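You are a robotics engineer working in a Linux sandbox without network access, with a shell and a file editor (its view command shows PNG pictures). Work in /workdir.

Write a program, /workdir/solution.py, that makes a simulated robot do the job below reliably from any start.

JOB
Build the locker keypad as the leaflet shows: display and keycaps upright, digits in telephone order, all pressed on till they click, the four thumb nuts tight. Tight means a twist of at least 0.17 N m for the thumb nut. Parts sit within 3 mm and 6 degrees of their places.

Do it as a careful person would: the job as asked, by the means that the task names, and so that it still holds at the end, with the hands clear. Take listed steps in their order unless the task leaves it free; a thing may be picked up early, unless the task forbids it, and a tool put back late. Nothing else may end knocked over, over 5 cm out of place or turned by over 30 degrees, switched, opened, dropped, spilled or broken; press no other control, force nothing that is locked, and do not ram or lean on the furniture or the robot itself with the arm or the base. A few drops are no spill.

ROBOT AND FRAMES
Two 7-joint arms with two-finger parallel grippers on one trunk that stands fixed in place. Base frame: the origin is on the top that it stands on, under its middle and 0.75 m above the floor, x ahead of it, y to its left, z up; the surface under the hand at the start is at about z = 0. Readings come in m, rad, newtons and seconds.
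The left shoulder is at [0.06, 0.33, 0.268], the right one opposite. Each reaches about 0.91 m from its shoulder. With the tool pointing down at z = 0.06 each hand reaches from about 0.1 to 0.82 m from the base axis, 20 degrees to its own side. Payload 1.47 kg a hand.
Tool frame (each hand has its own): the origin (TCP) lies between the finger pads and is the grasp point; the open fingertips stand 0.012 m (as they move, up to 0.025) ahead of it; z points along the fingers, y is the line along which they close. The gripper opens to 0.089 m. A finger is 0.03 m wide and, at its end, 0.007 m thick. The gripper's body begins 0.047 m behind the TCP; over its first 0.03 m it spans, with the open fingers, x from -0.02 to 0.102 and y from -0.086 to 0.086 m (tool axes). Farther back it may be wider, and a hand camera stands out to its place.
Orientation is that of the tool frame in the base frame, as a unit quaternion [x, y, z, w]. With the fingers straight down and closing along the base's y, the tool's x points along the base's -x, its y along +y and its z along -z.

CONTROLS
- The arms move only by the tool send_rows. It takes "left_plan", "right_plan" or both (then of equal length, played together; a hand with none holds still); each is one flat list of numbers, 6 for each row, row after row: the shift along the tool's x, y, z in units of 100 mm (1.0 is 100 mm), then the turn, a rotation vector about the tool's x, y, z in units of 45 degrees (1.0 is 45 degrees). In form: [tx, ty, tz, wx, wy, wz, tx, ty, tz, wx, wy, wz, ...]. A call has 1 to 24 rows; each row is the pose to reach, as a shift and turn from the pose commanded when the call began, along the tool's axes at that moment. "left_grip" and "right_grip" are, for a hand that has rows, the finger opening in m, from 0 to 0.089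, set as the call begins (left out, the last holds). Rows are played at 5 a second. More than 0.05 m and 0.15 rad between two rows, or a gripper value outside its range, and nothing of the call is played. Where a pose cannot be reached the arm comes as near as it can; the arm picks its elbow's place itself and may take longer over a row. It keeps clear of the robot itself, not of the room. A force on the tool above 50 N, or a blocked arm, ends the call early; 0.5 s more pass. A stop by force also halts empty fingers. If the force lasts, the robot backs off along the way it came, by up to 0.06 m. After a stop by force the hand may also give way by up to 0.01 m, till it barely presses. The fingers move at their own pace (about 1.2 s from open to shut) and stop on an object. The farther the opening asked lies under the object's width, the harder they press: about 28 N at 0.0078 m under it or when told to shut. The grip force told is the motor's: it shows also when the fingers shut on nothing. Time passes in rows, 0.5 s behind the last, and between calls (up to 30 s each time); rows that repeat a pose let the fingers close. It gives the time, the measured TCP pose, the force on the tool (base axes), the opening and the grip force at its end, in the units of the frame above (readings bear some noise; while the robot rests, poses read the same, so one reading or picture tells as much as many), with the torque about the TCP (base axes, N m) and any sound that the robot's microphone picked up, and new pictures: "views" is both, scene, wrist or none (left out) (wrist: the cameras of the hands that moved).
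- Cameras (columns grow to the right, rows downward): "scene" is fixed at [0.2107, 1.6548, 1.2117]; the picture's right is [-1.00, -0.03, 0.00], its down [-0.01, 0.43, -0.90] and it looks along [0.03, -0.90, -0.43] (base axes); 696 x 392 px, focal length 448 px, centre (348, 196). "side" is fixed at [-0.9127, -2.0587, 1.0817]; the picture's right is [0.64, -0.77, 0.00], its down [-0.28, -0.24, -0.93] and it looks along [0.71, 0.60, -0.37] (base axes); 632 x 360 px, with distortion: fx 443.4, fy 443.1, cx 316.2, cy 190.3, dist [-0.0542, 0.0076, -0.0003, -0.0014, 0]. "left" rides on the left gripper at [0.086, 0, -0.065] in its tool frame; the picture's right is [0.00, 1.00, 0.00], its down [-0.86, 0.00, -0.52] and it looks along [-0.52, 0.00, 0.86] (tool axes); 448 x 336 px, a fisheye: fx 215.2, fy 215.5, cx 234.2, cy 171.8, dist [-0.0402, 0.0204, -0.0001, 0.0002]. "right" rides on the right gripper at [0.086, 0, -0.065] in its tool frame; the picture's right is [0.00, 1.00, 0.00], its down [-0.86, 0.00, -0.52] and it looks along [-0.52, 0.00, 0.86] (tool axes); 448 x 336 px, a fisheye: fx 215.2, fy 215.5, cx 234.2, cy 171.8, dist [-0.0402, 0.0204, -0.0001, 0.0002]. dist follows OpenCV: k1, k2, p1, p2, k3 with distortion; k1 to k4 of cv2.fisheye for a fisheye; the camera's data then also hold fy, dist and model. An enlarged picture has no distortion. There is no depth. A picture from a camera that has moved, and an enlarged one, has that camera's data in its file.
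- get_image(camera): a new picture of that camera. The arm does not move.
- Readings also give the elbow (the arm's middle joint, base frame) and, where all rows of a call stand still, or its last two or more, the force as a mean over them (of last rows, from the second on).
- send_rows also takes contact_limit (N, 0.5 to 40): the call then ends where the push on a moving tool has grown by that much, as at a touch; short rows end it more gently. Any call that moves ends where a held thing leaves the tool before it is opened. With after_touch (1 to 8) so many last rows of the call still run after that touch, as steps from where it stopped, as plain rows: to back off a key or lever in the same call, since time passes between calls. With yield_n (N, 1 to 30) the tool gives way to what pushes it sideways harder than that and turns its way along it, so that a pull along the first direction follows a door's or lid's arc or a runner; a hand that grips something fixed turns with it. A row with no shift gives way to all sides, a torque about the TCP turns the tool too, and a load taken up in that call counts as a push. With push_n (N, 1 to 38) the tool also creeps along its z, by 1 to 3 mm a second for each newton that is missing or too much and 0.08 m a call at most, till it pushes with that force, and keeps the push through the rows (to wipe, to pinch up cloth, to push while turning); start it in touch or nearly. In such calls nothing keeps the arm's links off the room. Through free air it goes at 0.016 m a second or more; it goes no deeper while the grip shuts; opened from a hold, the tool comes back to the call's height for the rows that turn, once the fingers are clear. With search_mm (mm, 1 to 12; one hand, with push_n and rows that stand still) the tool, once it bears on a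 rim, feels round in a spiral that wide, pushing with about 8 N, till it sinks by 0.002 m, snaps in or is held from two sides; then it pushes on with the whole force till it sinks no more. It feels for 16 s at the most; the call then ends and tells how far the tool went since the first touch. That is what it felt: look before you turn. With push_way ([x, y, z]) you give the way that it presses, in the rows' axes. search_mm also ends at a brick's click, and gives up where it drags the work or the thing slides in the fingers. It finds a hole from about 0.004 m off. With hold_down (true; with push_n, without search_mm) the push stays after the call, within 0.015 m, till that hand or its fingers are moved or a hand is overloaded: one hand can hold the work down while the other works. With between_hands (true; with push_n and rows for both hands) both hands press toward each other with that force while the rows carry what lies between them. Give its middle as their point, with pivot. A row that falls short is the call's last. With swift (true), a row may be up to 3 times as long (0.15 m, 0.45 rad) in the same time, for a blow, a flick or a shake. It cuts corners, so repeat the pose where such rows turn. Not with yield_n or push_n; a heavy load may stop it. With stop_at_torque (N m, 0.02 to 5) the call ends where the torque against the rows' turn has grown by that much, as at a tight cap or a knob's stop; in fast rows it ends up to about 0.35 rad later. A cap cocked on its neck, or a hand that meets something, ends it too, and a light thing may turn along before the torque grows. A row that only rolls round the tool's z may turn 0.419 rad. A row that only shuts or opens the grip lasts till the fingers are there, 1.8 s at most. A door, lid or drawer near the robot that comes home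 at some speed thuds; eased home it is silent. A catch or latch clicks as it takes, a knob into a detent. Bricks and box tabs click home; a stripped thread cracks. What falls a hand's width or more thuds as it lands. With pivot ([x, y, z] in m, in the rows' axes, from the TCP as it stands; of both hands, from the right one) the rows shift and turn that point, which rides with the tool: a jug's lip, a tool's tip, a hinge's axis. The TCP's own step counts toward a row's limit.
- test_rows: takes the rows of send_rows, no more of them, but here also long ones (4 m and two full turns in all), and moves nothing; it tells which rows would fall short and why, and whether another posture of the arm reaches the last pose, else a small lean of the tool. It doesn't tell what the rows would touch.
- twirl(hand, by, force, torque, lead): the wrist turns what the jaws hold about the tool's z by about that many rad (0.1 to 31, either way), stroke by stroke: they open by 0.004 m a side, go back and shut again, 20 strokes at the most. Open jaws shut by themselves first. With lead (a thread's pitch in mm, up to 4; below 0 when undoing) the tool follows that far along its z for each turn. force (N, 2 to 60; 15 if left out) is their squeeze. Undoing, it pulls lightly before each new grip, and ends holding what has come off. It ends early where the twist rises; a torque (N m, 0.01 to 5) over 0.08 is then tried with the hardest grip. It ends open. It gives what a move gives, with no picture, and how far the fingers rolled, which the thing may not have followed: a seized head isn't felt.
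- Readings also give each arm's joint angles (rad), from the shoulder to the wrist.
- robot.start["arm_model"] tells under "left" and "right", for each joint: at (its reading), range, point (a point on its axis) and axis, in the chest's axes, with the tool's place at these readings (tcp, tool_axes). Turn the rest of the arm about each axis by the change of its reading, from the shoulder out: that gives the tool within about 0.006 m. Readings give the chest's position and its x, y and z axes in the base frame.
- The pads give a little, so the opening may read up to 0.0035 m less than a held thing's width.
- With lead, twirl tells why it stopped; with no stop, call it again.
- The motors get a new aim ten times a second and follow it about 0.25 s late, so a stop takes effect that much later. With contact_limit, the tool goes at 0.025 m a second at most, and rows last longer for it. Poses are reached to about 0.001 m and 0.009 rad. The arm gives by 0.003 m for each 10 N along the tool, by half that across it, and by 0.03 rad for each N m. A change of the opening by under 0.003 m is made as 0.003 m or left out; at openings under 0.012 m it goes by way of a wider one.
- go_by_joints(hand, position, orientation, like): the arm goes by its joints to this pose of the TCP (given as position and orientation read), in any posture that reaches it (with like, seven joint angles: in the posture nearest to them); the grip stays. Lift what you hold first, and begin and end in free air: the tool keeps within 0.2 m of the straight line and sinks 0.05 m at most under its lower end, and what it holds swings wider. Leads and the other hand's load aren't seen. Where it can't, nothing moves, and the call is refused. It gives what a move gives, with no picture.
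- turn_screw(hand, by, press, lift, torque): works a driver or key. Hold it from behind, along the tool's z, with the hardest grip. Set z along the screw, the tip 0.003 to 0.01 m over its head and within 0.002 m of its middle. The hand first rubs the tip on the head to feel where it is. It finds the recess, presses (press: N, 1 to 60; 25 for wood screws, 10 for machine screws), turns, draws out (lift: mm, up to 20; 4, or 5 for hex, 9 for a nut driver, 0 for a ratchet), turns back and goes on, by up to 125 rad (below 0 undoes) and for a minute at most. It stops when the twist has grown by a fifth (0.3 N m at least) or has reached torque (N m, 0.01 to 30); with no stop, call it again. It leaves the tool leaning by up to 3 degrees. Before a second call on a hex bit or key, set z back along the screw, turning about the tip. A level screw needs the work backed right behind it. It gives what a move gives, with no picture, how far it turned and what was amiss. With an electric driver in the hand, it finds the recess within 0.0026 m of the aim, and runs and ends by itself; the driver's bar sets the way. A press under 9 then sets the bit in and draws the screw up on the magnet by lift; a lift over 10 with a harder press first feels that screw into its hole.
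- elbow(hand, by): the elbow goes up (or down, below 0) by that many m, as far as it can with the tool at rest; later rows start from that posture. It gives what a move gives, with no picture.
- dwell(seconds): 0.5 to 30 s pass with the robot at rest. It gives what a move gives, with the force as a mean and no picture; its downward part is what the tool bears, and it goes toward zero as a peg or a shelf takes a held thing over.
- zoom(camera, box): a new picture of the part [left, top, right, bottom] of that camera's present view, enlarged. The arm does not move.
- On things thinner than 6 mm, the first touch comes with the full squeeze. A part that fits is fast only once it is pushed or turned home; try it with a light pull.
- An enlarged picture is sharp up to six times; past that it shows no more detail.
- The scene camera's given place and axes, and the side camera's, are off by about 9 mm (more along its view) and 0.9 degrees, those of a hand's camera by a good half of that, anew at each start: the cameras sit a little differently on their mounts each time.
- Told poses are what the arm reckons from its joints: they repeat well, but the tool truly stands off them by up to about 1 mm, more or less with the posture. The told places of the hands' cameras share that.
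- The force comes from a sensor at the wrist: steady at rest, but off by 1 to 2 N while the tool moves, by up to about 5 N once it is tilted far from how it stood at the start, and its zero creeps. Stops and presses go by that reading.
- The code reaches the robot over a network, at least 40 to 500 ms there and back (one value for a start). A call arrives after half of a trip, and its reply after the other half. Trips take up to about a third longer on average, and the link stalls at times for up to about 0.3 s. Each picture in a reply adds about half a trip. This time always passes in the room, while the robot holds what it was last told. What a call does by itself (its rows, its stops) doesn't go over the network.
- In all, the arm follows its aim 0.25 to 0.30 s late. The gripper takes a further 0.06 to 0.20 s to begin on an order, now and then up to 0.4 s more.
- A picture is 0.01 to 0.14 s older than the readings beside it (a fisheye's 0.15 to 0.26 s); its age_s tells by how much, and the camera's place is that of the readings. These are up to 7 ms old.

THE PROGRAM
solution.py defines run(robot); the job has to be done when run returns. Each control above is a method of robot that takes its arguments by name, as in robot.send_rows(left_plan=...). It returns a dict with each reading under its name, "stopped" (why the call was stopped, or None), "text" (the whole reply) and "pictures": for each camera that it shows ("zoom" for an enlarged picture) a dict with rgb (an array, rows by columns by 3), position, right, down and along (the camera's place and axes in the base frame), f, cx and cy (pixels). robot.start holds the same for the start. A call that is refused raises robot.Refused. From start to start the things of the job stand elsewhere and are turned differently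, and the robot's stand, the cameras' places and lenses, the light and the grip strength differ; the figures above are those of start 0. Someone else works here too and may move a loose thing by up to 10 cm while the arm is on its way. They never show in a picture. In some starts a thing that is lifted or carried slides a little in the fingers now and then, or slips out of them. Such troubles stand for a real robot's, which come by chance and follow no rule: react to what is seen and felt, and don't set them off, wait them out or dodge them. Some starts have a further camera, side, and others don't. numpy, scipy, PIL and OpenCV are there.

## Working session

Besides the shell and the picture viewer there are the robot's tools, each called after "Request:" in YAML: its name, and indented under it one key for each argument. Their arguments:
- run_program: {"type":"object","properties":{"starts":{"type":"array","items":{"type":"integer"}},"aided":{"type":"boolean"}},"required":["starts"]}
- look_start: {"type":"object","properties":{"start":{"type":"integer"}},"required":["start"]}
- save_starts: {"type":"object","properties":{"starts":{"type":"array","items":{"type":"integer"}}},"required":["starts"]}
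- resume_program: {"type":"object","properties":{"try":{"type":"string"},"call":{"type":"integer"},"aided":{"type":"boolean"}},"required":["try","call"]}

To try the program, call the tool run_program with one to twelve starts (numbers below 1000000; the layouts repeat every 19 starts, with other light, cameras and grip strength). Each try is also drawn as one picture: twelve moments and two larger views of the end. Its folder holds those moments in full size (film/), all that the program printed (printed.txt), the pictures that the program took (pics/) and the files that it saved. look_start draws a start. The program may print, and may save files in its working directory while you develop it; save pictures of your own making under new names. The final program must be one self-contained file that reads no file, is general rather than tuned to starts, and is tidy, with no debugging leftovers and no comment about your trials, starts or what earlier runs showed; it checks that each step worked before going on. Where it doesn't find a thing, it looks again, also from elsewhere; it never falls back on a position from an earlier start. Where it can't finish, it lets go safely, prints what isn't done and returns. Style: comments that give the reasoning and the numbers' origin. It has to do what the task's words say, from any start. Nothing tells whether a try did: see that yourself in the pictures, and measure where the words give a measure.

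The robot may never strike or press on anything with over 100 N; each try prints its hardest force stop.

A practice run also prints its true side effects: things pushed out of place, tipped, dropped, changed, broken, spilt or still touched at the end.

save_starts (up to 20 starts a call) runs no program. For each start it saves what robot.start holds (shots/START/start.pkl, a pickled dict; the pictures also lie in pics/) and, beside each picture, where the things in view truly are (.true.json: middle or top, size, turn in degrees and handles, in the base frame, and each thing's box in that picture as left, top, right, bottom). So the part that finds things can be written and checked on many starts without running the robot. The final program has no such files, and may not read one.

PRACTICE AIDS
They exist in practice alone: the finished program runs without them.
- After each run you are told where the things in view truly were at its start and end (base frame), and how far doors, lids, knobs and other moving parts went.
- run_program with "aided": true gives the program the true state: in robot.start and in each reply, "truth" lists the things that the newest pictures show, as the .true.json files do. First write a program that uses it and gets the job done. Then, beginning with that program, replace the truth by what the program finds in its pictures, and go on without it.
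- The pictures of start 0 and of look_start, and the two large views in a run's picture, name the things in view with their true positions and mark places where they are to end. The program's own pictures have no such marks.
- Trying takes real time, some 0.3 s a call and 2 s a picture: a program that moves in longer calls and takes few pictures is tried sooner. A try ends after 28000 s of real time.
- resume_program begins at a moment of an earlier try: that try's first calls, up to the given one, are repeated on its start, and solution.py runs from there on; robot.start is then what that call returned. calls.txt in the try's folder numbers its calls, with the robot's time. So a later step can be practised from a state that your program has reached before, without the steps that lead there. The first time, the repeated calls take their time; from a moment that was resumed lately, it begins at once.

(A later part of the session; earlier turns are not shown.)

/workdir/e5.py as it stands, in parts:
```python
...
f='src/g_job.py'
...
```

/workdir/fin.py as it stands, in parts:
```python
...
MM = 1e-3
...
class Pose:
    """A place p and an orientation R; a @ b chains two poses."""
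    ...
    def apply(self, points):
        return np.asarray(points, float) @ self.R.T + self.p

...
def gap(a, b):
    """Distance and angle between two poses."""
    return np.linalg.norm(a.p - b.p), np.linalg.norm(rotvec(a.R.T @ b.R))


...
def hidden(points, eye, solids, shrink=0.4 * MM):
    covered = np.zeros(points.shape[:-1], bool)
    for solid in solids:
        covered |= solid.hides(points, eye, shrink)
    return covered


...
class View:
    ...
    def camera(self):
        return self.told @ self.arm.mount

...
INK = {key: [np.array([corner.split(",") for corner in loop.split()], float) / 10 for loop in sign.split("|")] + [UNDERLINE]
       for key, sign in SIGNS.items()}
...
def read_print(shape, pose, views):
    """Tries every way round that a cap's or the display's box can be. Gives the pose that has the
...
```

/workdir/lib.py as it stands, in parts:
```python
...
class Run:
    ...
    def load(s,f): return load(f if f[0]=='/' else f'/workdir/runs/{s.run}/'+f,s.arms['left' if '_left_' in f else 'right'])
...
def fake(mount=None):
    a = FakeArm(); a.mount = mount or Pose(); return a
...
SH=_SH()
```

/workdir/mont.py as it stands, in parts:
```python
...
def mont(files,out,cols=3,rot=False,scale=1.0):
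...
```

Request:
run_program:
  starts: [114,115,116,117,118,119,120,121,123,124,127,132]

```text
start 114: the program ran to its end; ended at 1464 s after 835 calls; force stops 0; side effects: none; picture: runs/040_start114/film.png
truly, at the start (base frame, m): grey keypad housing middle [0.331, -0.008, 0.032], turned 82.0 degrees; green circuit board middle [0.36, -0.21, 0.025], turned -90.0 degrees; front plate middle [0.37, 0.215, 0.035], turned -90.0 degrees; display middle [0.541, 0.369, 0.021], turned -131.0 degrees; thumb nut middle [0.184, 0.449, 0.008], turned 80.0 degrees; thumb nut middle [0.258, 0.369, 0.02], turned 10.0 degrees; thumb nut middle [0.344, 0.328, 0.02], turned 161.0 degrees; thumb nut middle [0.333, 0.429, 0.02], turned -45.0 degrees; one keycap middle [0.373, -0.412, 0.02], turned -75.0 degrees; two keycap middle [0.229, -0.49, 0.014], turned 40.0 degrees; three keycap middle [0.539, -0.465, 0.02], turned -111.0 degrees; four keycap middle [0.188, -0.181, 0.015], turned -85.0 degrees; five keycap middle [0.534, -0.397, 0.02], turned -163.0 degrees; six keycap middle [0.311, -0.443, 0.02], turned -5.0 degrees; seven keycap middle [0.21, -0.435, 0.02], turned 119.0 degrees; eight keycap middle [0.544, -0.311, 0.02], turned 39.0 degrees
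truly, at the end (base frame, m): grey keypad housing middle [0.331, -0.007, 0.032], turned 81.0 degrees; green circuit board middle [0.338, -0.009, 0.037], turned 81.0 degrees; front plate middle [0.339, -0.008, 0.053], turned 81.0 degrees; display middle [0.245, 0.005, 0.035], turned 81.0 degrees; thumb nut middle [0.484, 0.036, 0.048], turned 1.0 degrees; thumb nut middle [0.464, -0.094, 0.048], turned 54.0 degrees; thumb nut middle [0.193, -0.053, 0.048], turned 142.0 degrees; thumb nut middle [0.213, 0.077, 0.048], turned 179.0 degrees; one keycap middle [0.292, -0.047, 0.051], turned 81.0 degrees; two keycap middle [0.298, -0.003, 0.051], turned 82.0 degrees; three keycap middle [0.305, 0.04, 0.051], turned 81.0 degrees; four keycap middle [0.335, -0.053, 0.051], turned 81.0 degrees; five keycap middle [0.342, -0.01, 0.051], turned 81.0 degrees; six keycap middle [0.348, 0.034, 0.051], turned 81.0 degrees; seven keycap middle [0.379, -0.06, 0.051], turned 81.0 degrees; eight keycap middle [0.385, -0.016, 0.051], turned 81.0 degrees
Looking anew, as the display is not rightly in the fingers.
The keypad is built.

start 115: the program ran to its end; ended at 1676 s after 920 calls; force stops 0; side effects: none; picture: runs/040_start115/film.png
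truly, at the start (base frame, m): grey keypad housing middle [0.37, 0.18, 0.032], turned -90.0 degrees; green circuit board middle [0.36, -0.01, 0.025], turned -90.0 degrees; front plate middle [0.37, 0.415, 0.035], turned -90.0 degrees; display middle [0.472, 0.611, 0.021], turned 130.0 degrees; thumb nut middle [0.161, 0.454, 0.008], turned -119.0 degrees; thumb nut middle [0.164, 0.503, 0.008], turned -39.0 degrees; thumb nut middle [0.312, 0.579, 0.02], turned -97.0 degrees; thumb nut middle [0.16, 0.61, 0.008], turned 115.0 degrees; one keycap middle [0.374, -0.134, 0.02], turned 31.0 degrees; two keycap middle [0.176, -0.272, 0.008], turned 5.0 degrees; three keycap middle [0.532, -0.076, 0.02], turned 170.0 degrees; four keycap middle [0.317, -0.164, 0.02], turned 115.0 degrees; five keycap middle [0.55, -0.215, 0.02], turned 82.0 degrees; six keycap middle [0.204, -0.223, 0.02], turned 105.0 degrees; seven keycap middle [0.275, -0.289, 0.008], turned -78.0 degrees; eight keycap middle [0.445, -0.171, 0.02], turned -74.0 degrees
truly, at the end (base frame, m): grey keypad housing middle [0.366, 0.177, 0.032], turned -89.0 degrees; green circuit board middle [0.358, 0.177, 0.037], turned -89.0 degrees; front plate middle [0.359, 0.177, 0.053], turned -90.0 degrees; display middle [0.452, 0.178, 0.035], turned -90.0 degrees; thumb nut middle [0.222, 0.109, 0.048], turned -172.0 degrees; thumb nut middle [0.496, 0.113, 0.048], turned -108.0 degrees; thumb nut middle [0.495, 0.245, 0.048], turned 14.0 degrees; thumb nut middle [0.221, 0.241, 0.048], turned -35.0 degrees; one keycap middle [0.397, 0.221, 0.051], turned -90.0 degrees; two keycap middle [0.398, 0.177, 0.051], turned -89.0 degrees; three keycap middle [0.398, 0.133, 0.051], turned -89.0 degrees; four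 keycap middle [0.353, 0.221, 0.051], turned -89.0 degrees; five keycap middle [0.354, 0.177, 0.051], turned -89.0 degrees; six keycap middle [0.354, 0.133, 0.051], turned -90.0 degrees; seven keycap middle [0.309, 0.22, 0.051], turned -89.0 degrees; eight keycap middle [0.31, 0.176, 0.051], turned -89.0 degrees
Looking anew, as the left arm was stopped in row 7 (left hand): the held thing left the tool; the commanded pose is now the measured one.
Looking anew, as the keycap is not rightly in the fingers.
The keypad is built.

start 116: the program ran to its end; ended at 1608 s after 800 calls; force stops 0; side effects: none; picture: runs/040_start116/film.png
truly, at the start (base frame, m): grey keypad housing middle [0.37, 0.08, 0.032], turned -90.0 degrees; green circuit board middle [0.36, -0.11, 0.025], turned -90.0 degrees; front plate middle [0.37, 0.315, 0.035], turned -90.0 degrees; display middle [0.524, 0.542, 0.019], turned -141.0 degrees; thumb nut middle [0.19, 0.301, 0.01], turned 89.0 degrees; thumb nut middle [0.184, 0.361, 0.008], turned 61.0 degrees; thumb nut middle [0.308, 0.201, 0.02], turned -113.0 degrees; thumb nut middle [0.213, 0.452, 0.02], turned 76.0 degrees; one keycap middle [0.428, -0.294, 0.02], turned -41.0 degrees; two keycap middle [0.171, -0.187, 0.008], turned 175.0 degrees; three keycap middle [0.543, -0.238, 0.02], turned 63.0 degrees; four keycap middle [0.249, -0.388, 0.008], turned 94.0 degrees; five keycap middle [0.436, -0.361, 0.02], turned 168.0 degrees; six keycap middle [0.306, -0.378, 0.017], turned 19.0 degrees; seven keycap middle [0.168, 0.034, 0.008], turned -52.0 degrees; eight keycap middle [0.49, -0.303, 0.02], turned -77.0 degrees
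truly, at the end (base frame, m): grey keypad housing middle [0.368, 0.08, 0.032], turned -90.0 degrees; green circuit board middle [0.359, 0.08, 0.037], turned -90.0 degrees; front plate middle [0.361, 0.08, 0.053], turned -90.0 degrees; display middle [0.453, 0.079, 0.035], turned -90.0 degrees; thumb nut middle [0.223, 0.146, 0.048], turned 83.0 degrees; thumb nut middle [0.223, 0.014, 0.048], turned -47.0 degrees; thumb nut middle [0.497, 0.146, 0.048], turned 20.0 degrees; thumb nut middle [0.497, 0.014, 0.048], turned 33.0 degrees; one keycap middle [0.399, 0.124, 0.051], turned -90.0 degrees; two keycap middle [0.399, 0.08, 0.051], turned -90.0 degrees; three keycap middle [0.399, 0.036, 0.051], turned -90.0 degrees; four keycap middle [0.355, 0.124, 0.051], turned -90.0 degrees; five keycap middle [0.355, 0.08, 0.051], turned -90.0 degrees; six keycap middle [0.355, 0.036, 0.051], turned -91.0 degrees; seven keycap middle [0.311, 0.124, 0.051], turned -90.0 degrees; eight keycap middle [0.311, 0.08, 0.051], turned -90.0 degrees
Looking anew, as no loose display is to be seen.
The keypad is built.

start 117: the program ran to its end; ended at 1353 s after 798 calls; force stops 0; side effects: none; picture: runs/040_start117/film.png
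truly, at the start (base frame, m): grey keypad housing middle [0.37, 0.08, 0.032], turned -90.0 degrees; green circuit board middle [0.36, -0.11, 0.025], turned -90.0 degrees; front plate middle [0.37, 0.315, 0.035], turned -90.0 degrees; display middle [0.396, 0.536, 0.02], turned 63.0 degrees; thumb nut middle [0.176, 0.303, 0.008], turned -88.0 degrees; thumb nut middle [0.228, 0.461, 0.02], turned -152.0 degrees; thumb nut middle [0.179, 0.251, 0.008], turned -43.0 degrees; thumb nut middle [0.268, 0.512, 0.02], turned -156.0 degrees; one keycap middle [0.517, -0.301, 0.02], turned 34.0 degrees; two keycap middle [0.296, -0.357, 0.02], turned -76.0 degrees; three keycap middle [0.411, -0.27, 0.02], turned 112.0 degrees; four keycap middle [0.206, -0.279, 0.02], turned 83.0 degrees; five keycap middle [0.489, -0.381, 0.015], turned -1.0 degrees; six keycap middle [0.263, -0.299, 0.02], turned -34.0 degrees; seven keycap middle [0.328, -0.225, 0.02], turned -87.0 degrees; eight keycap middle [0.559, -0.208, 0.02], turned 123.0 degrees
truly, at the end (base frame, m): grey keypad housing middle [0.369, 0.08, 0.032], turned -90.0 degrees; green circuit board middle [0.361, 0.079, 0.037], turned -90.0 degrees; front plate middle [0.361, 0.08, 0.053], turned -90.0 degrees; display middle [0.455, 0.08, 0.035], turned -90.0 degrees; thumb nut middle [0.225, 0.013, 0.048], turned 168.0 degrees; thumb nut middle [0.499, 0.015, 0.048], turned 64.0 degrees; thumb nut middle [0.224, 0.145, 0.048], turned 55.0 degrees; thumb nut middle [0.498, 0.147, 0.048], turned -34.0 degrees; one keycap middle [0.4, 0.124, 0.051], turned -89.0 degrees; two keycap middle [0.401, 0.08, 0.051], turned -90.0 degrees; three keycap middle [0.401, 0.036, 0.051], turned -90.0 degrees; four keycap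 middle [0.356, 0.123, 0.051], turned -90.0 degrees; five keycap middle [0.357, 0.079, 0.051], turned -90.0 degrees; six keycap middle [0.357, 0.035, 0.051], turned -90.0 degrees; seven keycap middle [0.312, 0.123, 0.051], turned -90.0 degrees; eight keycap middle [0.313, 0.079, 0.051], turned -89.0 degrees
The keypad is built.

start 118: the program ran to its end; ended at 1658 s after 860 calls; force stops 0; side effects: none; picture: runs/040_start118/film.png
truly, at the start (base frame, m): grey keypad housing middle [0.37, 0.18, 0.032], turned -90.0 degrees; green circuit board middle [0.36, -0.01, 0.025], turned -90.0 degrees; front plate middle [0.37, 0.415, 0.035], turned -90.0 degrees; display middle [0.568, 0.569, 0.021], turned -83.0 degrees; thumb nut middle [0.164, 0.27, 0.008], turned -168.0 degrees; thumb nut middle [0.178, 0.415, 0.008], turned -132.0 degrees; thumb nut middle [0.174, 0.487, 0.008], turned -70.0 degrees; thumb nut middle [0.162, 0.599, 0.008], turned -96.0 degrees; one keycap middle [0.535, -0.125, 0.02], turned 155.0 degrees; two keycap middle [0.224, -0.203, 0.02], turned 116.0 degrees; three keycap middle [0.36, -0.252, 0.02], turned 44.0 degrees; four keycap middle [0.184, -0.042, 0.015], turned -44.0 degrees; five keycap middle [0.512, -0.191, 0.02], turned 145.0 degrees; six keycap middle [0.171, -0.179, 0.008], turned 95.0 degrees; seven keycap middle [0.275, -0.288, 0.008], turned 175.0 degrees; eight keycap middle [0.547, -0.285, 0.014], turned 170.0 degrees
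truly, at the end (base frame, m): grey keypad housing middle [0.367, 0.171, 0.032], turned -87.0 degrees; green circuit board middle [0.358, 0.17, 0.037], turned -87.0 degrees; front plate middle [0.36, 0.17, 0.053], turned -87.0 degrees; display middle [0.452, 0.174, 0.035], turned -87.0 degrees; thumb nut middle [0.225, 0.099, 0.048], turned -78.0 degrees; thumb nut middle [0.493, 0.243, 0.048], turned 117.0 degrees; thumb nut middle [0.499, 0.111, 0.048], turned 142.0 degrees; thumb nut middle [0.219, 0.23, 0.048], turned 3.0 degrees; one keycap middle [0.396, 0.216, 0.051], turned -88.0 degrees; two keycap middle [0.398, 0.172, 0.051], turned -88.0 degrees; three keycap middle [0.4, 0.128, 0.051], turned -87.0 degrees; four keycap middle [0.352, 0.214, 0.051], turned -88.0 degrees; five keycap middle [0.354, 0.17, 0.051], turned -88.0 degrees; six keycap middle [0.356, 0.126, 0.051], turned -87.0 degrees; seven keycap middle [0.308, 0.212, 0.051], turned -87.0 degrees; eight keycap middle [0.31, 0.168, 0.051], turned -87.0 degrees
The keypad is built.

start 119: the program ran to its end; ended at 1489 s after 831 calls; force stops 0; side effects: none; picture: runs/040_start119/film.png
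truly, at the start (base frame, m): grey keypad housing middle [0.37, 0.08, 0.032], turned -90.0 degrees; green circuit board middle [0.36, -0.11, 0.025], turned -90.0 degrees; front plate middle [0.37, 0.315, 0.035], turned -90.0 degrees; display middle [0.488, 0.436, 0.021], turned -5.0 degrees; thumb nut middle [0.168, 0.499, 0.008], turned -119.0 degrees; thumb nut middle [0.326, 0.494, 0.02], turned 82.0 degrees; thumb nut middle [0.177, 0.255, 0.012], turned 88.0 degrees; thumb nut middle [0.169, 0.427, 0.008], turned -38.0 degrees; one keycap middle [0.397, -0.335, 0.02], turned 124.0 degrees; two keycap middle [0.311, -0.384, 0.014], turned -173.0 degrees; three keycap middle [0.558, -0.353, 0.02], turned 71.0 degrees; four keycap middle [0.249, -0.215, 0.02], turned -145.0 degrees; five keycap middle [0.489, -0.327, 0.02], turned 0.0 degrees; six keycap middle [0.179, 0.048, 0.008], turned 24.0 degrees; seven keycap middle [0.168, -0.22, 0.008], turned 173.0 degrees; eight keycap middle [0.524, -0.232, 0.02], turned -29.0 degrees
truly, at the end (base frame, m): grey keypad housing middle [0.369, 0.079, 0.032], turned -90.0 degrees; green circuit board middle [0.36, 0.078, 0.037], turned -90.0 degrees; front plate middle [0.362, 0.078, 0.053], turned -90.0 degrees; display middle [0.454, 0.078, 0.035], turned -89.0 degrees; thumb nut middle [0.224, 0.012, 0.048], turned 124.0 degrees; thumb nut middle [0.498, 0.145, 0.048], turned 174.0 degrees; thumb nut middle [0.498, 0.013, 0.048], turned 134.0 degrees; thumb nut middle [0.224, 0.144, 0.048], turned -127.0 degrees; one keycap middle [0.4, 0.122, 0.051], turned -90.0 degrees; two keycap middle [0.4, 0.078, 0.051], turned -90.0 degrees; three keycap middle [0.401, 0.034, 0.051], turned -90.0 degrees; four keycap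 middle [0.356, 0.122, 0.051], turned -90.0 degrees; five keycap middle [0.356, 0.078, 0.051], turned -90.0 degrees; six keycap middle [0.357, 0.034, 0.051], turned -90.0 degrees; seven keycap middle [0.312, 0.122, 0.051], turned -90.0 degrees; eight keycap middle [0.312, 0.078, 0.051], turned -89.0 degrees
The keypad is built.

start 120: the program ran to its end; ended at 1735 s after 851 calls; force stops 0; side effects: none; picture: runs/040_start120/film.png
truly, at the start (base frame, m): grey keypad housing middle [0.37, -0.07, 0.032], turned -90.0 degrees; green circuit board middle [0.36, -0.26, 0.025], turned -90.0 degrees; front plate middle [0.37, 0.165, 0.035], turned -90.0 degrees; display middle [0.354, 0.342, 0.021], turned -101.0 degrees; thumb nut middle [0.171, 0.215, 0.008], turned -17.0 degrees; thumb nut middle [0.235, 0.346, 0.02], turned -57.0 degrees; thumb nut middle [0.19, 0.272, 0.01], turned -20.0 degrees; thumb nut middle [0.214, 0.391, 0.01], turned 144.0 degrees; one keycap middle [0.523, -0.467, 0.02], turned -173.0 degrees; two keycap middle [0.185, -0.491, 0.014], turned -170.0 degrees; three keycap middle [0.517, -0.397, 0.02], turned -37.0 degrees; four keycap middle [0.345, -0.472, 0.02], turned -26.0 degrees; five keycap middle [0.552, -0.54, 0.008], turned -176.0 degrees; six keycap middle [0.28, -0.507, 0.02], turned 175.0 degrees; seven keycap middle [0.202, -0.262, 0.02], turned -26.0 degrees; eight keycap middle [0.419, -0.393, 0.02], turned -73.0 degrees
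truly, at the end (base frame, m): grey keypad housing middle [0.369, -0.068, 0.032], turned -90.0 degrees; green circuit board middle [0.36, -0.069, 0.037], turned -90.0 degrees; front plate middle [0.361, -0.069, 0.053], turned -90.0 degrees; display middle [0.454, -0.069, 0.035], turned -90.0 degrees; thumb nut middle [0.224, -0.135, 0.048], turned 75.0 degrees; thumb nut middle [0.497, -0.002, 0.048], turned 2.0 degrees; thumb nut middle [0.223, -0.003, 0.048], turned 90.0 degrees; thumb nut middle [0.498, -0.134, 0.048], turned 80.0 degrees; one keycap middle [0.4, -0.025, 0.051], turned -90.0 degrees; two keycap middle [0.4, -0.069, 0.051], turned -90.0 degrees; three keycap middle [0.4, -0.113, 0.051], turned -90.0 degrees; four keycap middle [0.356, -0.025, 0.051], turned -90.0 degrees; five keycap middle [0.356, -0.069, 0.051], turned -90.0 degrees; six keycap middle [0.356, -0.113, 0.051], turned -90.0 degrees; seven keycap middle [0.312, -0.025, 0.051], turned -90.0 degrees; eight keycap middle [0.312, -0.069, 0.051], turned -90.0 degrees
Looking anew, as the thumb nut is not where it was.
The keypad is built.

start 121: the program ran to its end; ended at 1594 s after 915 calls; force stops 0; side effects: none; picture: runs/040_start121/film.png
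truly, at the start (base frame, m): grey keypad housing middle [0.37, -0.02, 0.032], turned -90.0 degrees; green circuit board middle [0.36, -0.21, 0.025], turned -90.0 degrees; front plate middle [0.37, 0.215, 0.035], turned -90.0 degrees; display middle [0.404, 0.376, 0.021], turned 80.0 degrees; thumb nut middle [0.301, 0.403, 0.02], turned -160.0 degrees; thumb nut middle [0.322, 0.349, 0.02], turned 109.0 degrees; thumb nut middle [0.162, 0.221, 0.008], turned -110.0 degrees; thumb nut middle [0.175, 0.354, 0.008], turned -17.0 degrees; one keycap middle [0.489, -0.361, 0.02], turned -79.0 degrees; two keycap middle [0.179, -0.377, 0.008], turned 95.0 degrees; three keycap middle [0.422, -0.489, 0.008], turned 154.0 degrees; four keycap middle [0.207, -0.44, 0.02], turned -169.0 degrees; five keycap middle [0.414, -0.325, 0.02], turned -113.0 degrees; six keycap middle [0.307, -0.335, 0.02], turned 162.0 degrees; seven keycap middle [0.207, -0.32, 0.02], turned -127.0 degrees; eight keycap middle [0.566, -0.325, 0.02], turned -151.0 degrees
truly, at the end (base frame, m): grey keypad housing middle [0.369, -0.02, 0.032], turned -90.0 degrees; green circuit board middle [0.36, -0.02, 0.037], turned -90.0 degrees; front plate middle [0.36, -0.021, 0.053], turned -90.0 degrees; display middle [0.454, -0.021, 0.035], turned -90.0 degrees; thumb nut middle [0.498, -0.086, 0.048], turned 172.0 degrees; thumb nut middle [0.498, 0.046, 0.048], turned -175.0 degrees; thumb nut middle [0.224, -0.085, 0.048], turned -153.0 degrees; thumb nut middle [0.224, 0.047, 0.048], turned -132.0 degrees; one keycap middle [0.401, 0.024, 0.051], turned -90.0 degrees; two keycap middle [0.4, -0.02, 0.051], turned -90.0 degrees; three keycap middle [0.4, -0.064, 0.051], turned -91.0 degrees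; four keycap middle [0.357, 0.024, 0.051], turned -90.0 degrees; five keycap middle [0.356, -0.02, 0.051], turned -90.0 degrees; six keycap middle [0.356, -0.064, 0.051], turned -90.0 degrees; seven keycap middle [0.313, 0.024, 0.051], turned -90.0 degrees; eight keycap middle [0.312, -0.02, 0.051], turned -90.0 degrees
Looking anew, as the keycap is not where it was.
The keypad is built.

start 123: the program ran to its end; ended at 1842 s after 968 calls; force stops 0; side effects: none; picture: runs/040_start123/film.png
truly, at the start (base frame, m): grey keypad housing middle [0.37, 0.08, 0.032], turned -90.0 degrees; green circuit board middle [0.36, -0.11, 0.025], turned -90.0 degrees; front plate middle [0.37, 0.315, 0.035], turned -90.0 degrees; display middle [0.516, 0.478, 0.021], turned -119.0 degrees; thumb nut middle [0.166, 0.224, 0.008], turned 170.0 degrees; thumb nut middle [0.181, 0.271, 0.008], turned -88.0 degrees; thumb nut middle [0.27, 0.523, 0.02], turned -82.0 degrees; thumb nut middle [0.19, 0.501, 0.012], turned -64.0 degrees; one keycap middle [0.542, -0.382, 0.014], turned 90.0 degrees; two keycap middle [0.174, -0.367, 0.008], turned 108.0 degrees; three keycap middle [0.557, -0.173, 0.02], turned -114.0 degrees; four keycap middle [0.256, -0.382, 0.016], turned -111.0 degrees; five keycap middle [0.47, -0.285, 0.02], turned 76.0 degrees; six keycap middle [0.165, 0.025, 0.008], turned -173.0 degrees; seven keycap middle [0.206, -0.231, 0.02], turned 160.0 degrees; eight keycap middle [0.55, -0.313, 0.02], turned -41.0 degrees
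truly, at the end (base frame, m): grey keypad housing middle [0.367, 0.081, 0.032], turned -90.0 degrees; green circuit board middle [0.359, 0.081, 0.037], turned -91.0 degrees; front plate middle [0.359, 0.081, 0.053], turned -91.0 degrees; display middle [0.453, 0.08, 0.035], turned -90.0 degrees; thumb nut middle [0.223, 0.148, 0.048], turned -61.0 degrees; thumb nut middle [0.222, 0.016, 0.048], turned 144.0 degrees; thumb nut middle [0.497, 0.147, 0.048], turned 37.0 degrees; thumb nut middle [0.496, 0.015, 0.048], turned 109.0 degrees; one keycap middle [0.399, 0.125, 0.051], turned -91.0 degrees; two keycap middle [0.399, 0.081, 0.051], turned -90.0 degrees; three keycap middle [0.398, 0.037, 0.051], turned -90.0 degrees; four keycap middle [0.355, 0.125, 0.051], turned -91.0 degrees; five keycap middle [0.355, 0.081, 0.051], turned -91.0 degrees; six keycap middle [0.354, 0.037, 0.051], turned -90.0 degrees; seven keycap middle [0.311, 0.126, 0.051], turned -90.0 degrees; eight keycap middle [0.311, 0.082, 0.051], turned -91.0 degrees
Looking anew, as the thumb nut is not rightly in the fingers.
Looking anew, as the left arm has no way to grip the thumb nut.
Looking anew, as the keycap is not rightly in the fingers.
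The keypad is built.

start 124: the program ran to its end; ended at 1449 s after 740 calls; force stops 0; side effects: none; picture: runs/040_start124/film.png
truly, at the start (base frame, m): grey keypad housing middle [0.37, -0.02, 0.032], turned -90.0 degrees; green circuit board middle [0.36, -0.21, 0.025], turned -90.0 degrees; front plate middle [0.37, 0.215, 0.035], turned -90.0 degrees; display middle [0.501, 0.362, 0.021], turned 52.0 degrees; thumb nut middle [0.215, 0.392, 0.02], turned 80.0 degrees; thumb nut middle [0.172, 0.181, 0.008], turned -127.0 degrees; thumb nut middle [0.337, 0.443, 0.008], turned 0.0 degrees; thumb nut middle [0.287, 0.402, 0.02], turned 43.0 degrees; one keycap middle [0.429, -0.448, 0.02], turned 23.0 degrees; two keycap middle [0.309, -0.387, 0.02], turned -20.0 degrees; three keycap middle [0.356, -0.487, 0.008], turned -5.0 degrees; four keycap middle [0.305, -0.482, 0.014], turned 1.0 degrees; five keycap middle [0.514, -0.391, 0.02], turned 30.0 degrees; six keycap middle [0.231, -0.336, 0.02], turned 78.0 degrees; seven keycap middle [0.294, -0.323, 0.02], turned -169.0 degrees; eight keycap middle [0.523, -0.31, 0.02], turned -76.0 degrees
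truly, at the end (base frame, m): grey keypad housing middle [0.37, -0.018, 0.032], turned -90.0 degrees; green circuit board middle [0.361, -0.019, 0.037], turned -90.0 degrees; front plate middle [0.362, -0.019, 0.053], turned -90.0 degrees; display middle [0.455, -0.019, 0.035], turned -90.0 degrees; thumb nut middle [0.224, 0.047, 0.048], turned -35.0 degrees; thumb nut middle [0.225, -0.085, 0.048], turned -26.0 degrees; thumb nut middle [0.498, 0.048, 0.048], turned 125.0 degrees; thumb nut middle [0.499, -0.084, 0.048], turned -50.0 degrees; one keycap middle [0.401, 0.025, 0.051], turned -90.0 degrees; two keycap middle [0.401, -0.019, 0.051], turned -90.0 degrees; three keycap middle [0.401, -0.063, 0.051], turned -90.0 degrees; four keycap middle [0.357, 0.025, 0.051], turned -90.0 degrees; five keycap middle [0.357, -0.019, 0.051], turned -90.0 degrees; six keycap middle [0.357, -0.063, 0.051], turned -89.0 degrees; seven keycap middle [0.313, 0.025, 0.051], turned -90.0 degrees; eight keycap middle [0.313, -0.019, 0.051], turned -90.0 degrees
The keypad is built.

start 127: the program ran to its end; ended at 1551 s after 920 calls; force stops 0; side effects: none; picture: runs/040_start127/film.png
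truly, at the start (base frame, m): grey keypad housing middle [0.37, -0.02, 0.032], turned -90.0 degrees; green circuit board middle [0.36, -0.21, 0.025], turned -90.0 degrees; front plate middle [0.37, 0.215, 0.035], turned -90.0 degrees; display middle [0.441, 0.422, 0.021], turned 89.0 degrees; thumb nut middle [0.233, 0.445, 0.008], turned 129.0 degrees; thumb nut middle [0.162, 0.41, 0.008], turned 21.0 degrees; thumb nut middle [0.282, 0.344, 0.02], turned 177.0 degrees; thumb nut middle [0.172, 0.157, 0.008], turned 48.0 degrees; one keycap middle [0.38, -0.339, 0.02], turned -31.0 degrees; two keycap middle [0.179, -0.387, 0.008], turned -69.0 degrees; three keycap middle [0.384, -0.432, 0.02], turned -136.0 degrees; four keycap middle [0.272, -0.443, 0.02], turned 107.0 degrees; five keycap middle [0.452, -0.406, 0.02], turned -166.0 degrees; six keycap middle [0.242, -0.375, 0.02], turned -92.0 degrees; seven keycap middle [0.169, -0.124, 0.008], turned 11.0 degrees; eight keycap middle [0.518, -0.484, 0.014], turned 85.0 degrees
truly, at the end (base frame, m): grey keypad housing middle [0.369, -0.019, 0.032], turned -90.0 degrees; green circuit board middle [0.36, -0.019, 0.037], turned -90.0 degrees; front plate middle [0.361, -0.019, 0.053], turned -90.0 degrees; display middle [0.454, -0.019, 0.035], turned -90.0 degrees; thumb nut middle [0.498, -0.085, 0.048], turned 50.0 degrees; thumb nut middle [0.224, -0.085, 0.048], turned -30.0 degrees; thumb nut middle [0.498, 0.047, 0.048], turned -92.0 degrees; thumb nut middle [0.224, 0.047, 0.048], turned 143.0 degrees; one keycap middle [0.4, 0.025, 0.051], turned -90.0 degrees; two keycap middle [0.4, -0.019, 0.051], turned -90.0 degrees; three keycap middle [0.4, -0.063, 0.051], turned -90.0 degrees; four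 keycap middle [0.356, 0.025, 0.051], turned -90.0 degrees; five keycap middle [0.356, -0.019, 0.051], turned -90.0 degrees; six keycap middle [0.356, -0.063, 0.051], turned -90.0 degrees; seven keycap middle [0.312, 0.025, 0.051], turned -90.0 degrees; eight keycap middle [0.312, -0.019, 0.051], turned -90.0 degrees
Looking anew, as the thumb nut is not where it was.
Looking anew, as the thumb nut is not where it was.
The keypad is built.

start 132: the program ran to its end; ended at 1631 s after 822 calls; force stops 0; side effects: none; picture: runs/040_start132/film.png
truly, at the start (base frame, m): grey keypad housing middle [0.37, 0.18, 0.032], turned -90.0 degrees; green circuit board middle [0.36, -0.01, 0.025], turned -90.0 degrees; front plate middle [0.37, 0.415, 0.035], turned -90.0 degrees; display middle [0.566, 0.593, 0.021], turned -73.0 degrees; thumb nut middle [0.164, 0.614, 0.008], turned 103.0 degrees; thumb nut middle [0.187, 0.485, 0.008], turned -85.0 degrees; thumb nut middle [0.237, 0.584, 0.02], turned -76.0 degrees; thumb nut middle [0.187, 0.397, 0.008], turned -113.0 degrees; one keycap middle [0.462, -0.288, 0.014], turned -110.0 degrees; two keycap middle [0.344, -0.125, 0.02], turned 58.0 degrees; three keycap middle [0.552, -0.113, 0.02], turned 19.0 degrees; four keycap middle [0.255, -0.175, 0.02], turned 36.0 degrees; five keycap middle [0.515, -0.196, 0.02], turned 67.0 degrees; six keycap middle [0.337, -0.256, 0.02], turned -64.0 degrees; seven keycap middle [0.179, -0.177, 0.008], turned 102.0 degrees; eight keycap middle [0.351, -0.181, 0.02], turned 41.0 degrees
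truly, at the end (base frame, m): grey keypad housing middle [0.369, 0.179, 0.032], turned -89.0 degrees; green circuit board middle [0.36, 0.178, 0.037], turned -90.0 degrees; front plate middle [0.36, 0.179, 0.053], turned -89.0 degrees; display middle [0.454, 0.179, 0.035], turned -90.0 degrees; thumb nut middle [0.223, 0.244, 0.048], turned -126.0 degrees; thumb nut middle [0.498, 0.114, 0.048], turned 120.0 degrees; thumb nut middle [0.497, 0.246, 0.048], turned 51.0 degrees; thumb nut middle [0.224, 0.112, 0.048], turned 166.0 degrees; one keycap middle [0.4, 0.223, 0.051], turned -89.0 degrees; two keycap middle [0.4, 0.179, 0.051], turned -90.0 degrees; three keycap middle [0.4, 0.135, 0.051], turned -89.0 degrees; four keycap middle [0.356, 0.222, 0.051], turned -90.0 degrees; five keycap middle [0.356, 0.178, 0.051], turned -89.0 degrees; six keycap middle [0.356, 0.134, 0.051], turned -90.0 degrees; seven keycap middle [0.312, 0.222, 0.051], turned -89.0 degrees; eight keycap middle [0.312, 0.178, 0.051], turned -90.0 degrees
The keypad is built.
```

```bash
cd /workdir && ls runs/040_start114 runs/040_start114/film && ls runs/040_start114/pics | tail -5 && tail -5 runs/040_start114/calls.txt | cut -c1-250 && cat mont.py
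```

```text
runs/040_start114:
calls.txt
film
film.png
pics
printed.txt
solution.py

runs/040_start114/film:
00_0s.png
01_38s.png
02_78s.png
03_163s.png
04_255s.png
05_357s.png
06_501s.png
07_696s.png
08_908s.png
09_1119s.png
10_1308s.png
11_1464s.png
881_zoom.png
882_zoom.json
882_zoom.png
883_zoom.json
883_zoom.png
831 1456.3 s send_rows
832 1457.9 s send_rows
833 1460.0 s send_rows
834 1460.1 s test_rows
835 1463.9 s send_rows
import sys,cv2,numpy as np
def mont(files,out,cols=3,rot=False,scale=1.0):
    ims=[cv2.imread(f) if isinstance(f,str) else f for f in files]
    if rot: ims=[cv2.rotate(i,cv2.ROTATE_180) for i in ims]
    if scale!=1: ims=[cv2.resize(i,None,fx=scale,fy=scale,interpolation=cv2.INTER_AREA if scale<1 else cv2.INTER_CUBIC) for i in ims]
    h=max(i.shape[0] for i in ims);w=max(i.shape[1] for i in ims)
    rows=(len(ims)+cols-1)//cols
    M=np.zeros((rows*h,cols*w,3),np.uint8)
    for k,i in enumerate(ims):
        M[k//cols*h:k//cols*h+i.shape[0],k%cols*w:k%cols*w+i.shape[1]]=i
        if isinstance(files[k],str): cv2.putText(M,files[k].split('/')[-1][:-4],(k%cols*w+2,k//cols*h+12),0,0.4,(0,255,255),1)
    cv2.imwrite(out,M)
if __name__=='__main__':
    mont(sys.argv[5:],sys.argv[1],int(sys.argv[2]),int(sys.argv[3]),float(sys.argv[4]))
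```

View /workdir/runs/040_start114/film.png

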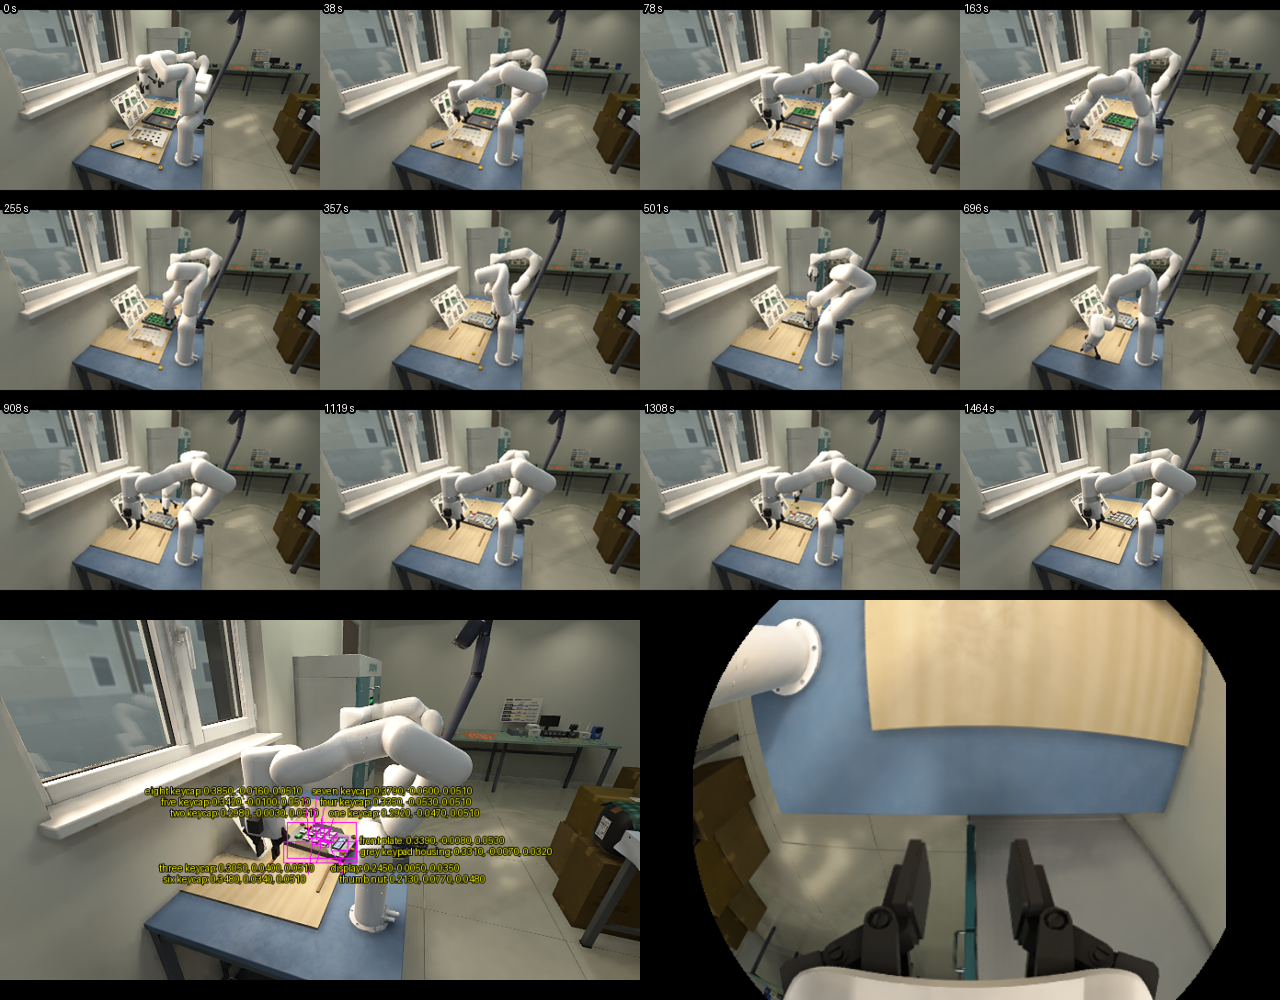

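```bash
cd /workdir && cat > lastpics.py <<'EOF'
import sys,glob,cv2,json,numpy as np
from mont import mont
ims=[]
for d in sorted(glob.glob('runs/%s_start*'%sys.argv[1])):
    fs=sorted(glob.glob(d+'/pics/*_zoom.png'),key=lambda f:int(f.split('/')[-1].split('_')[0]))
    im=cv2.imread(fs[int(sys.argv[2])]); im=cv2.resize(im,(480,480),interpolation=cv2.INTER_AREA)
    cv2.putText(im,d.split('start')[1],(4,22),0,0.8,(0,255,255),2); ims.append(im)
mont(ims[:6],'m1.png',3); mont(ims[6:],'m2.png',3)
EOF
python3 lastpics.py 040 -2
```

```text
(no output)
```

View /workdir/m1.png

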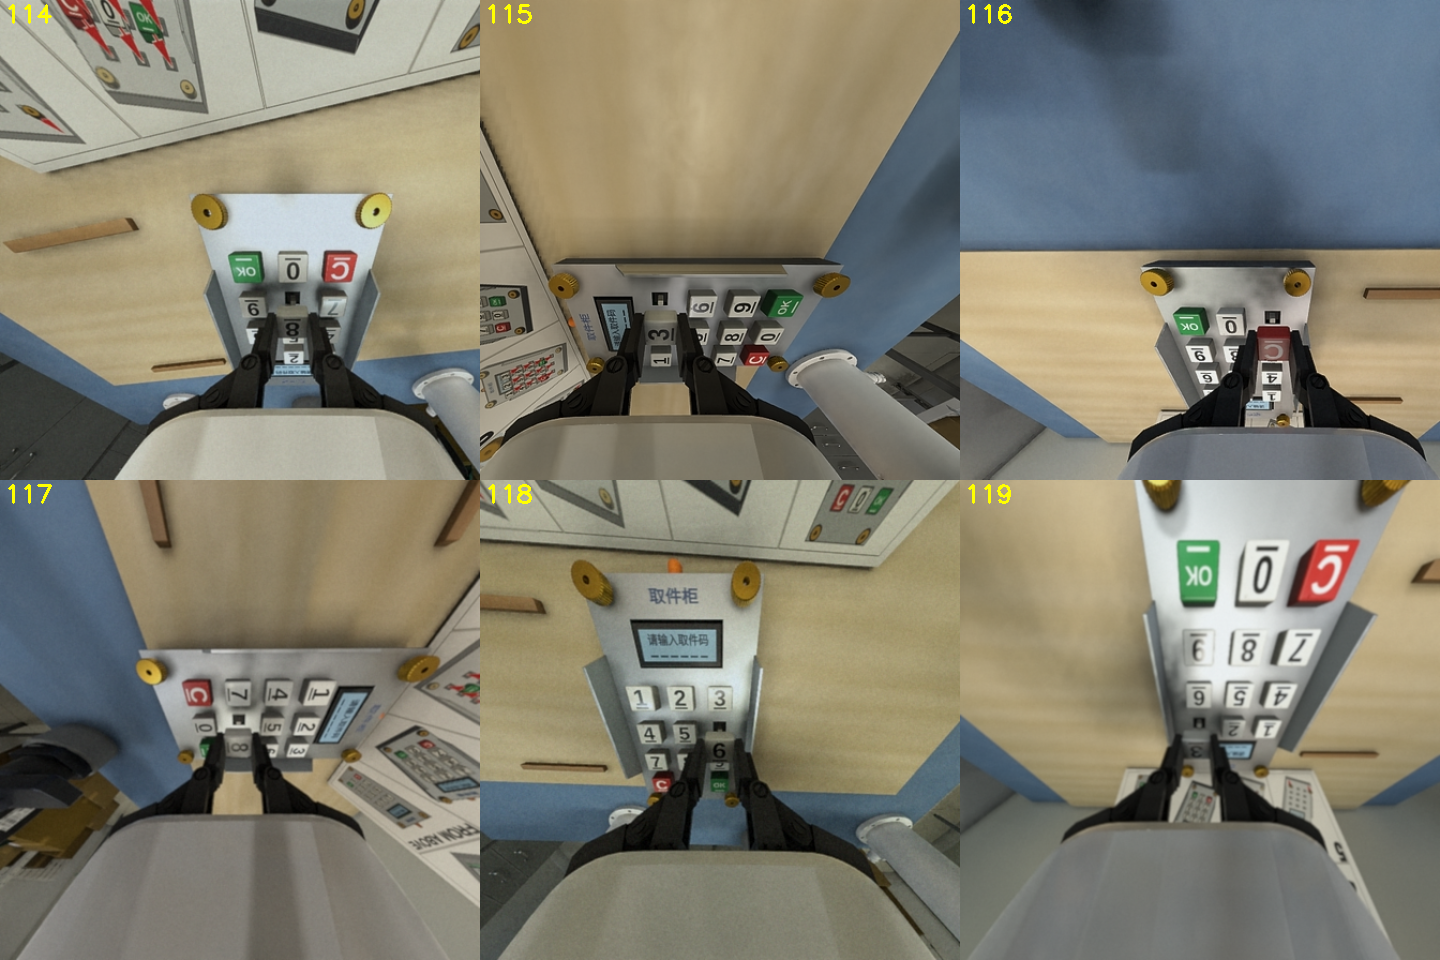

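View /workdir/m2.png

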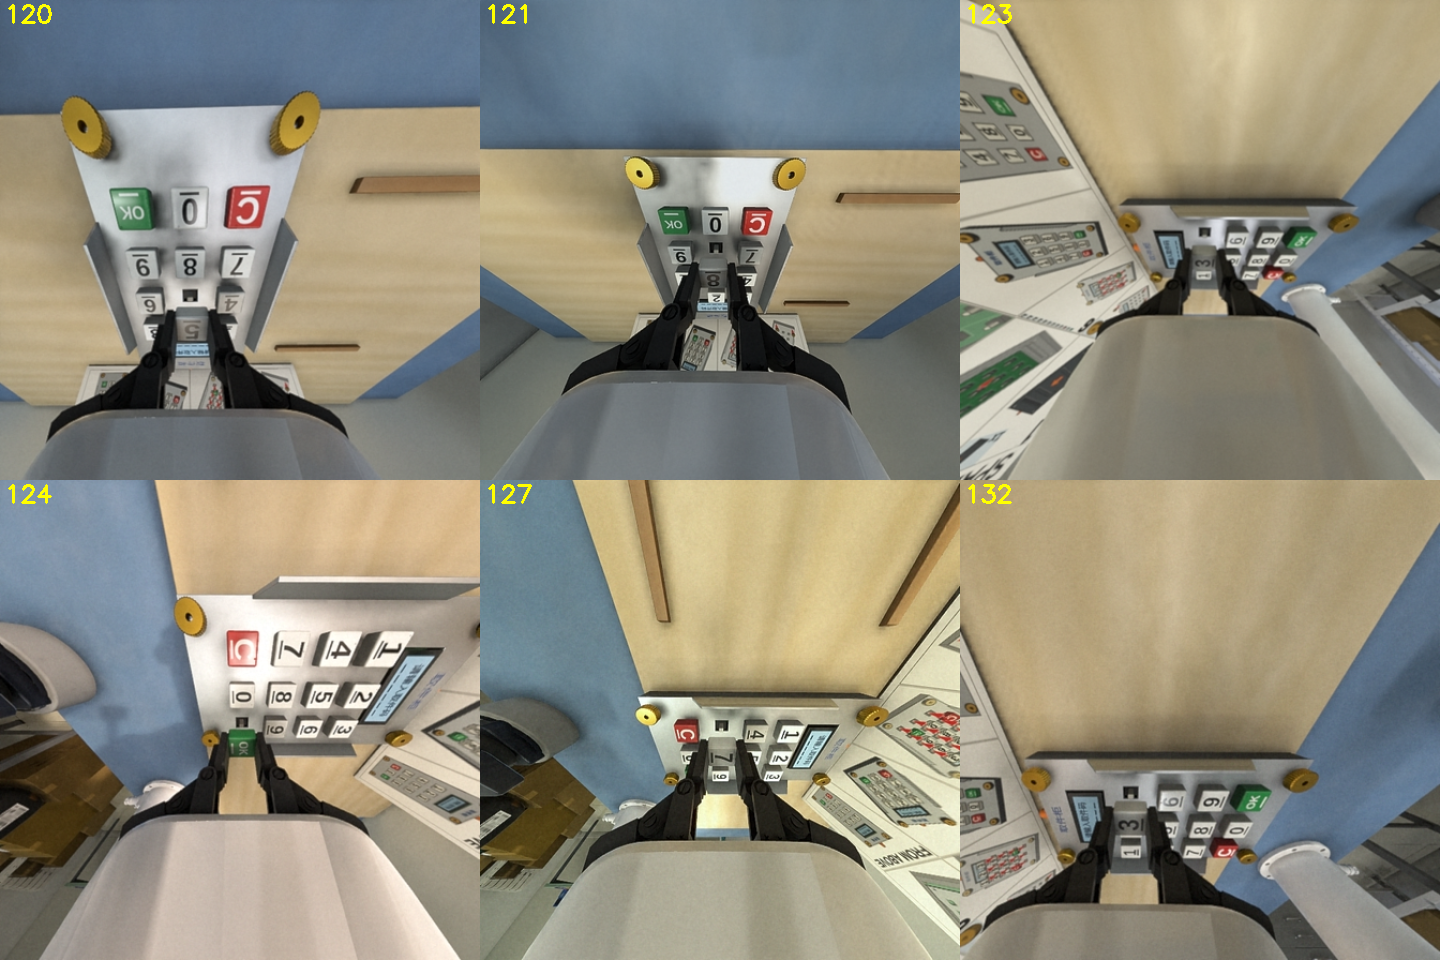

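```bash
cd /workdir && cat lib.py | head -30; ls runs/039_start95 | tail -12; ls runs/039_start95/ck* | sort -V | tail -3; python3 -c "
import cv2;print(cv2.imread('runs/040_start114/pics/882_zoom.png').shape)"; cat runs/040_start116/printed.txt; grep -c . runs/040_start116/calls.txt
```

```text
import glob,json,sys,time,os,pickle
exec(''.join(open(f).read() for f in sorted(glob.glob('/workdir/src/[a-w]_*.py')))+open('/workdir/src/x_dbg.py').read())
from mont import mont
RUNS=[d.split('/')[-1] for d in sorted(glob.glob('/workdir/runs/028_*'))]
def meta(run): return json.load(open(f'/workdir/runs/{run}/meta.json'))
class Run:
    def __init__(s,run):
        s.run=run; s.arms={n:FakeArm() for n in('left','right')}
        f=f'/workdir/runs/{run}/cal.pkl'
        s.cal=pickle.load(open(f,'rb')) if os.path.exists(f) else None
        for n,a in s.arms.items(): a.mount=Pose(*s.cal[n]) if s.cal else Pose()
    def load(s,f): return load(f if f[0]=='/' else f'/workdir/runs/{s.run}/'+f,s.arms['left' if '_left_' in f else 'right'])
    def views(s,pat): return [s.load(f) for f in sorted(glob.glob(f'/workdir/runs/{s.run}/v*_{pat}.pkl'))]

def pic(path, arm, opening=0.04):
    """a View from a run's pics folder"""
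    d = json.load(open(path[:-4] + '.json')); d['rgb'] = cv2.imread(path)[:, :, ::-1]
    told = Pose(d['position'], Rotation.from_matrix(np.c_[d['right'], d['down'], d['along']]).as_matrix())
    arm.pose, arm.opening = told @ CAMERA.inverse(), opening
    v = View(d, arm); v.name = path.split('/')[-1]; v.tool = arm.pose
    return v
def fake(mount=None):
    a = FakeArm(); a.mount = mount or Pose(); return a
def zooms(run): return sorted(glob.glob(f'/workdir/runs/{run}/pics/*_zoom.png'))
SH=_SH()
v178_right_last.pkl
v179_right_hold.pkl
v180_right_hold.pkl
v181_right_keypad.pkl
v182_right_keypad.pkl
v183_right_examine.pkl
v184_right_examine.pkl
v185_right_last.pkl
v186_right_hold.pkl
v187_right_hold.pkl
v188_right_keypad.pkl
v189_right_keypad.pkl
runs/039_start95/ck779.pkl
runs/039_start95/ck807.pkl
runs/039_start95/ck859.pkl
(448, 448, 3)
Looking anew, as no loose display is to be seen.
The keypad is built.
800
```

```bash
cd /workdir && cat > t60.py <<'EOF'
from lib import *
import re
for d in sorted(glob.glob('/workdir/runs/039_start*')):
    cks=sorted(glob.glob(d+'/ck*.pkl'),key=lambda f:int(re.findall(r'ck(\d+)',f)[0]))
    ck=pickle.load(open(cks[-1],'rb'))
    if len(ck['fitted'])<20: continue
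    vs=sorted(glob.glob(d+'/v*_keypad.pkl'))[-2]
    arm=fake(Pose(*ck['mounts'][0 if '_left_' in vs else 1]))
    v=load(vs,arm)
    out=[]
    for e in ck['fitted'][:-1]:
        if e['label'] in INK:
            pose=Pose(e['p'],e['R']); sh=SH[e['shape']]
            up,label,c=read_print(sh,pose,[v])
            ok=label==e['label'] and gap(up,pose)[1]<0.7
            hid=hidden(pose.apply(np.array([[x,y,8] for x in(-10,0,10) for y in (-10,0,10)])*MM),v.camera.p,v.fingers).mean()
            out.append('%s%s%.2f%s'%(e['label'][0],':' if ok else '!',c,'h' if hid>0.1 else ''))
    print(d[-8:],' '.join(out))
EOF
python3 t60.py
```

```text
start103 d:0.58 0:0.71 1:0.82 6:0.76 4:0.75 3:0.84 K!0.22h 9!0.44h 2:0.83 C!0.32h 8!0.40 7:0.47h
start106 d:0.52 7:0.81 K!0.36h 9!0.35 6!0.26h 0:0.81 5:0.79 3:0.65 4:0.81 2:0.76 C:0.80 1:0.80
start107 d:0.54 0!0.23h 4:0.48 7:0.42 1:0.59 5!0.25h 8!0.24h C:0.38h 9!0.30 2:0.60 6!0.18 K!0.28
start109 d:0.62 0!0.31h 5:0.78 7:0.71 K!0.29 2:0.83 8:0.70 6:0.80 3:0.68 C:0.56 4:0.75 1:0.81
start110 d:0.37 9!0.19h C:0.74 3:0.54 6:0.49 2:0.69 5:0.69 1:0.73 7:0.81 K!0.31 8:0.75 4:0.78
start111 d:0.04h 0!0.77 7:0.82 5:0.84 1:0.65 2:0.71 9:0.76 6:0.84 8:0.90 K:0.83 C:0.89 4:0.76
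start112 d:0.04 9:0.79 3:0.77 7:0.81 8:0.78 2:0.84 K:0.53 0:0.75 5:0.73 6:0.86 4:0.86 1:0.87
_start95 d:0.03 1:0.26h 9:0.78 6!0.29h 0:0.87 C:0.81 2:0.57 7:0.59 4:0.30h K:0.68 5!0.43 3!0.31h
_start97 d:0.06h 6!0.61h 1:0.56 5!0.27h 9:0.73 4:0.61 8!0.39h 0:0.86 3!0.19h 2!0.20h 7!0.32 K:0.68
```

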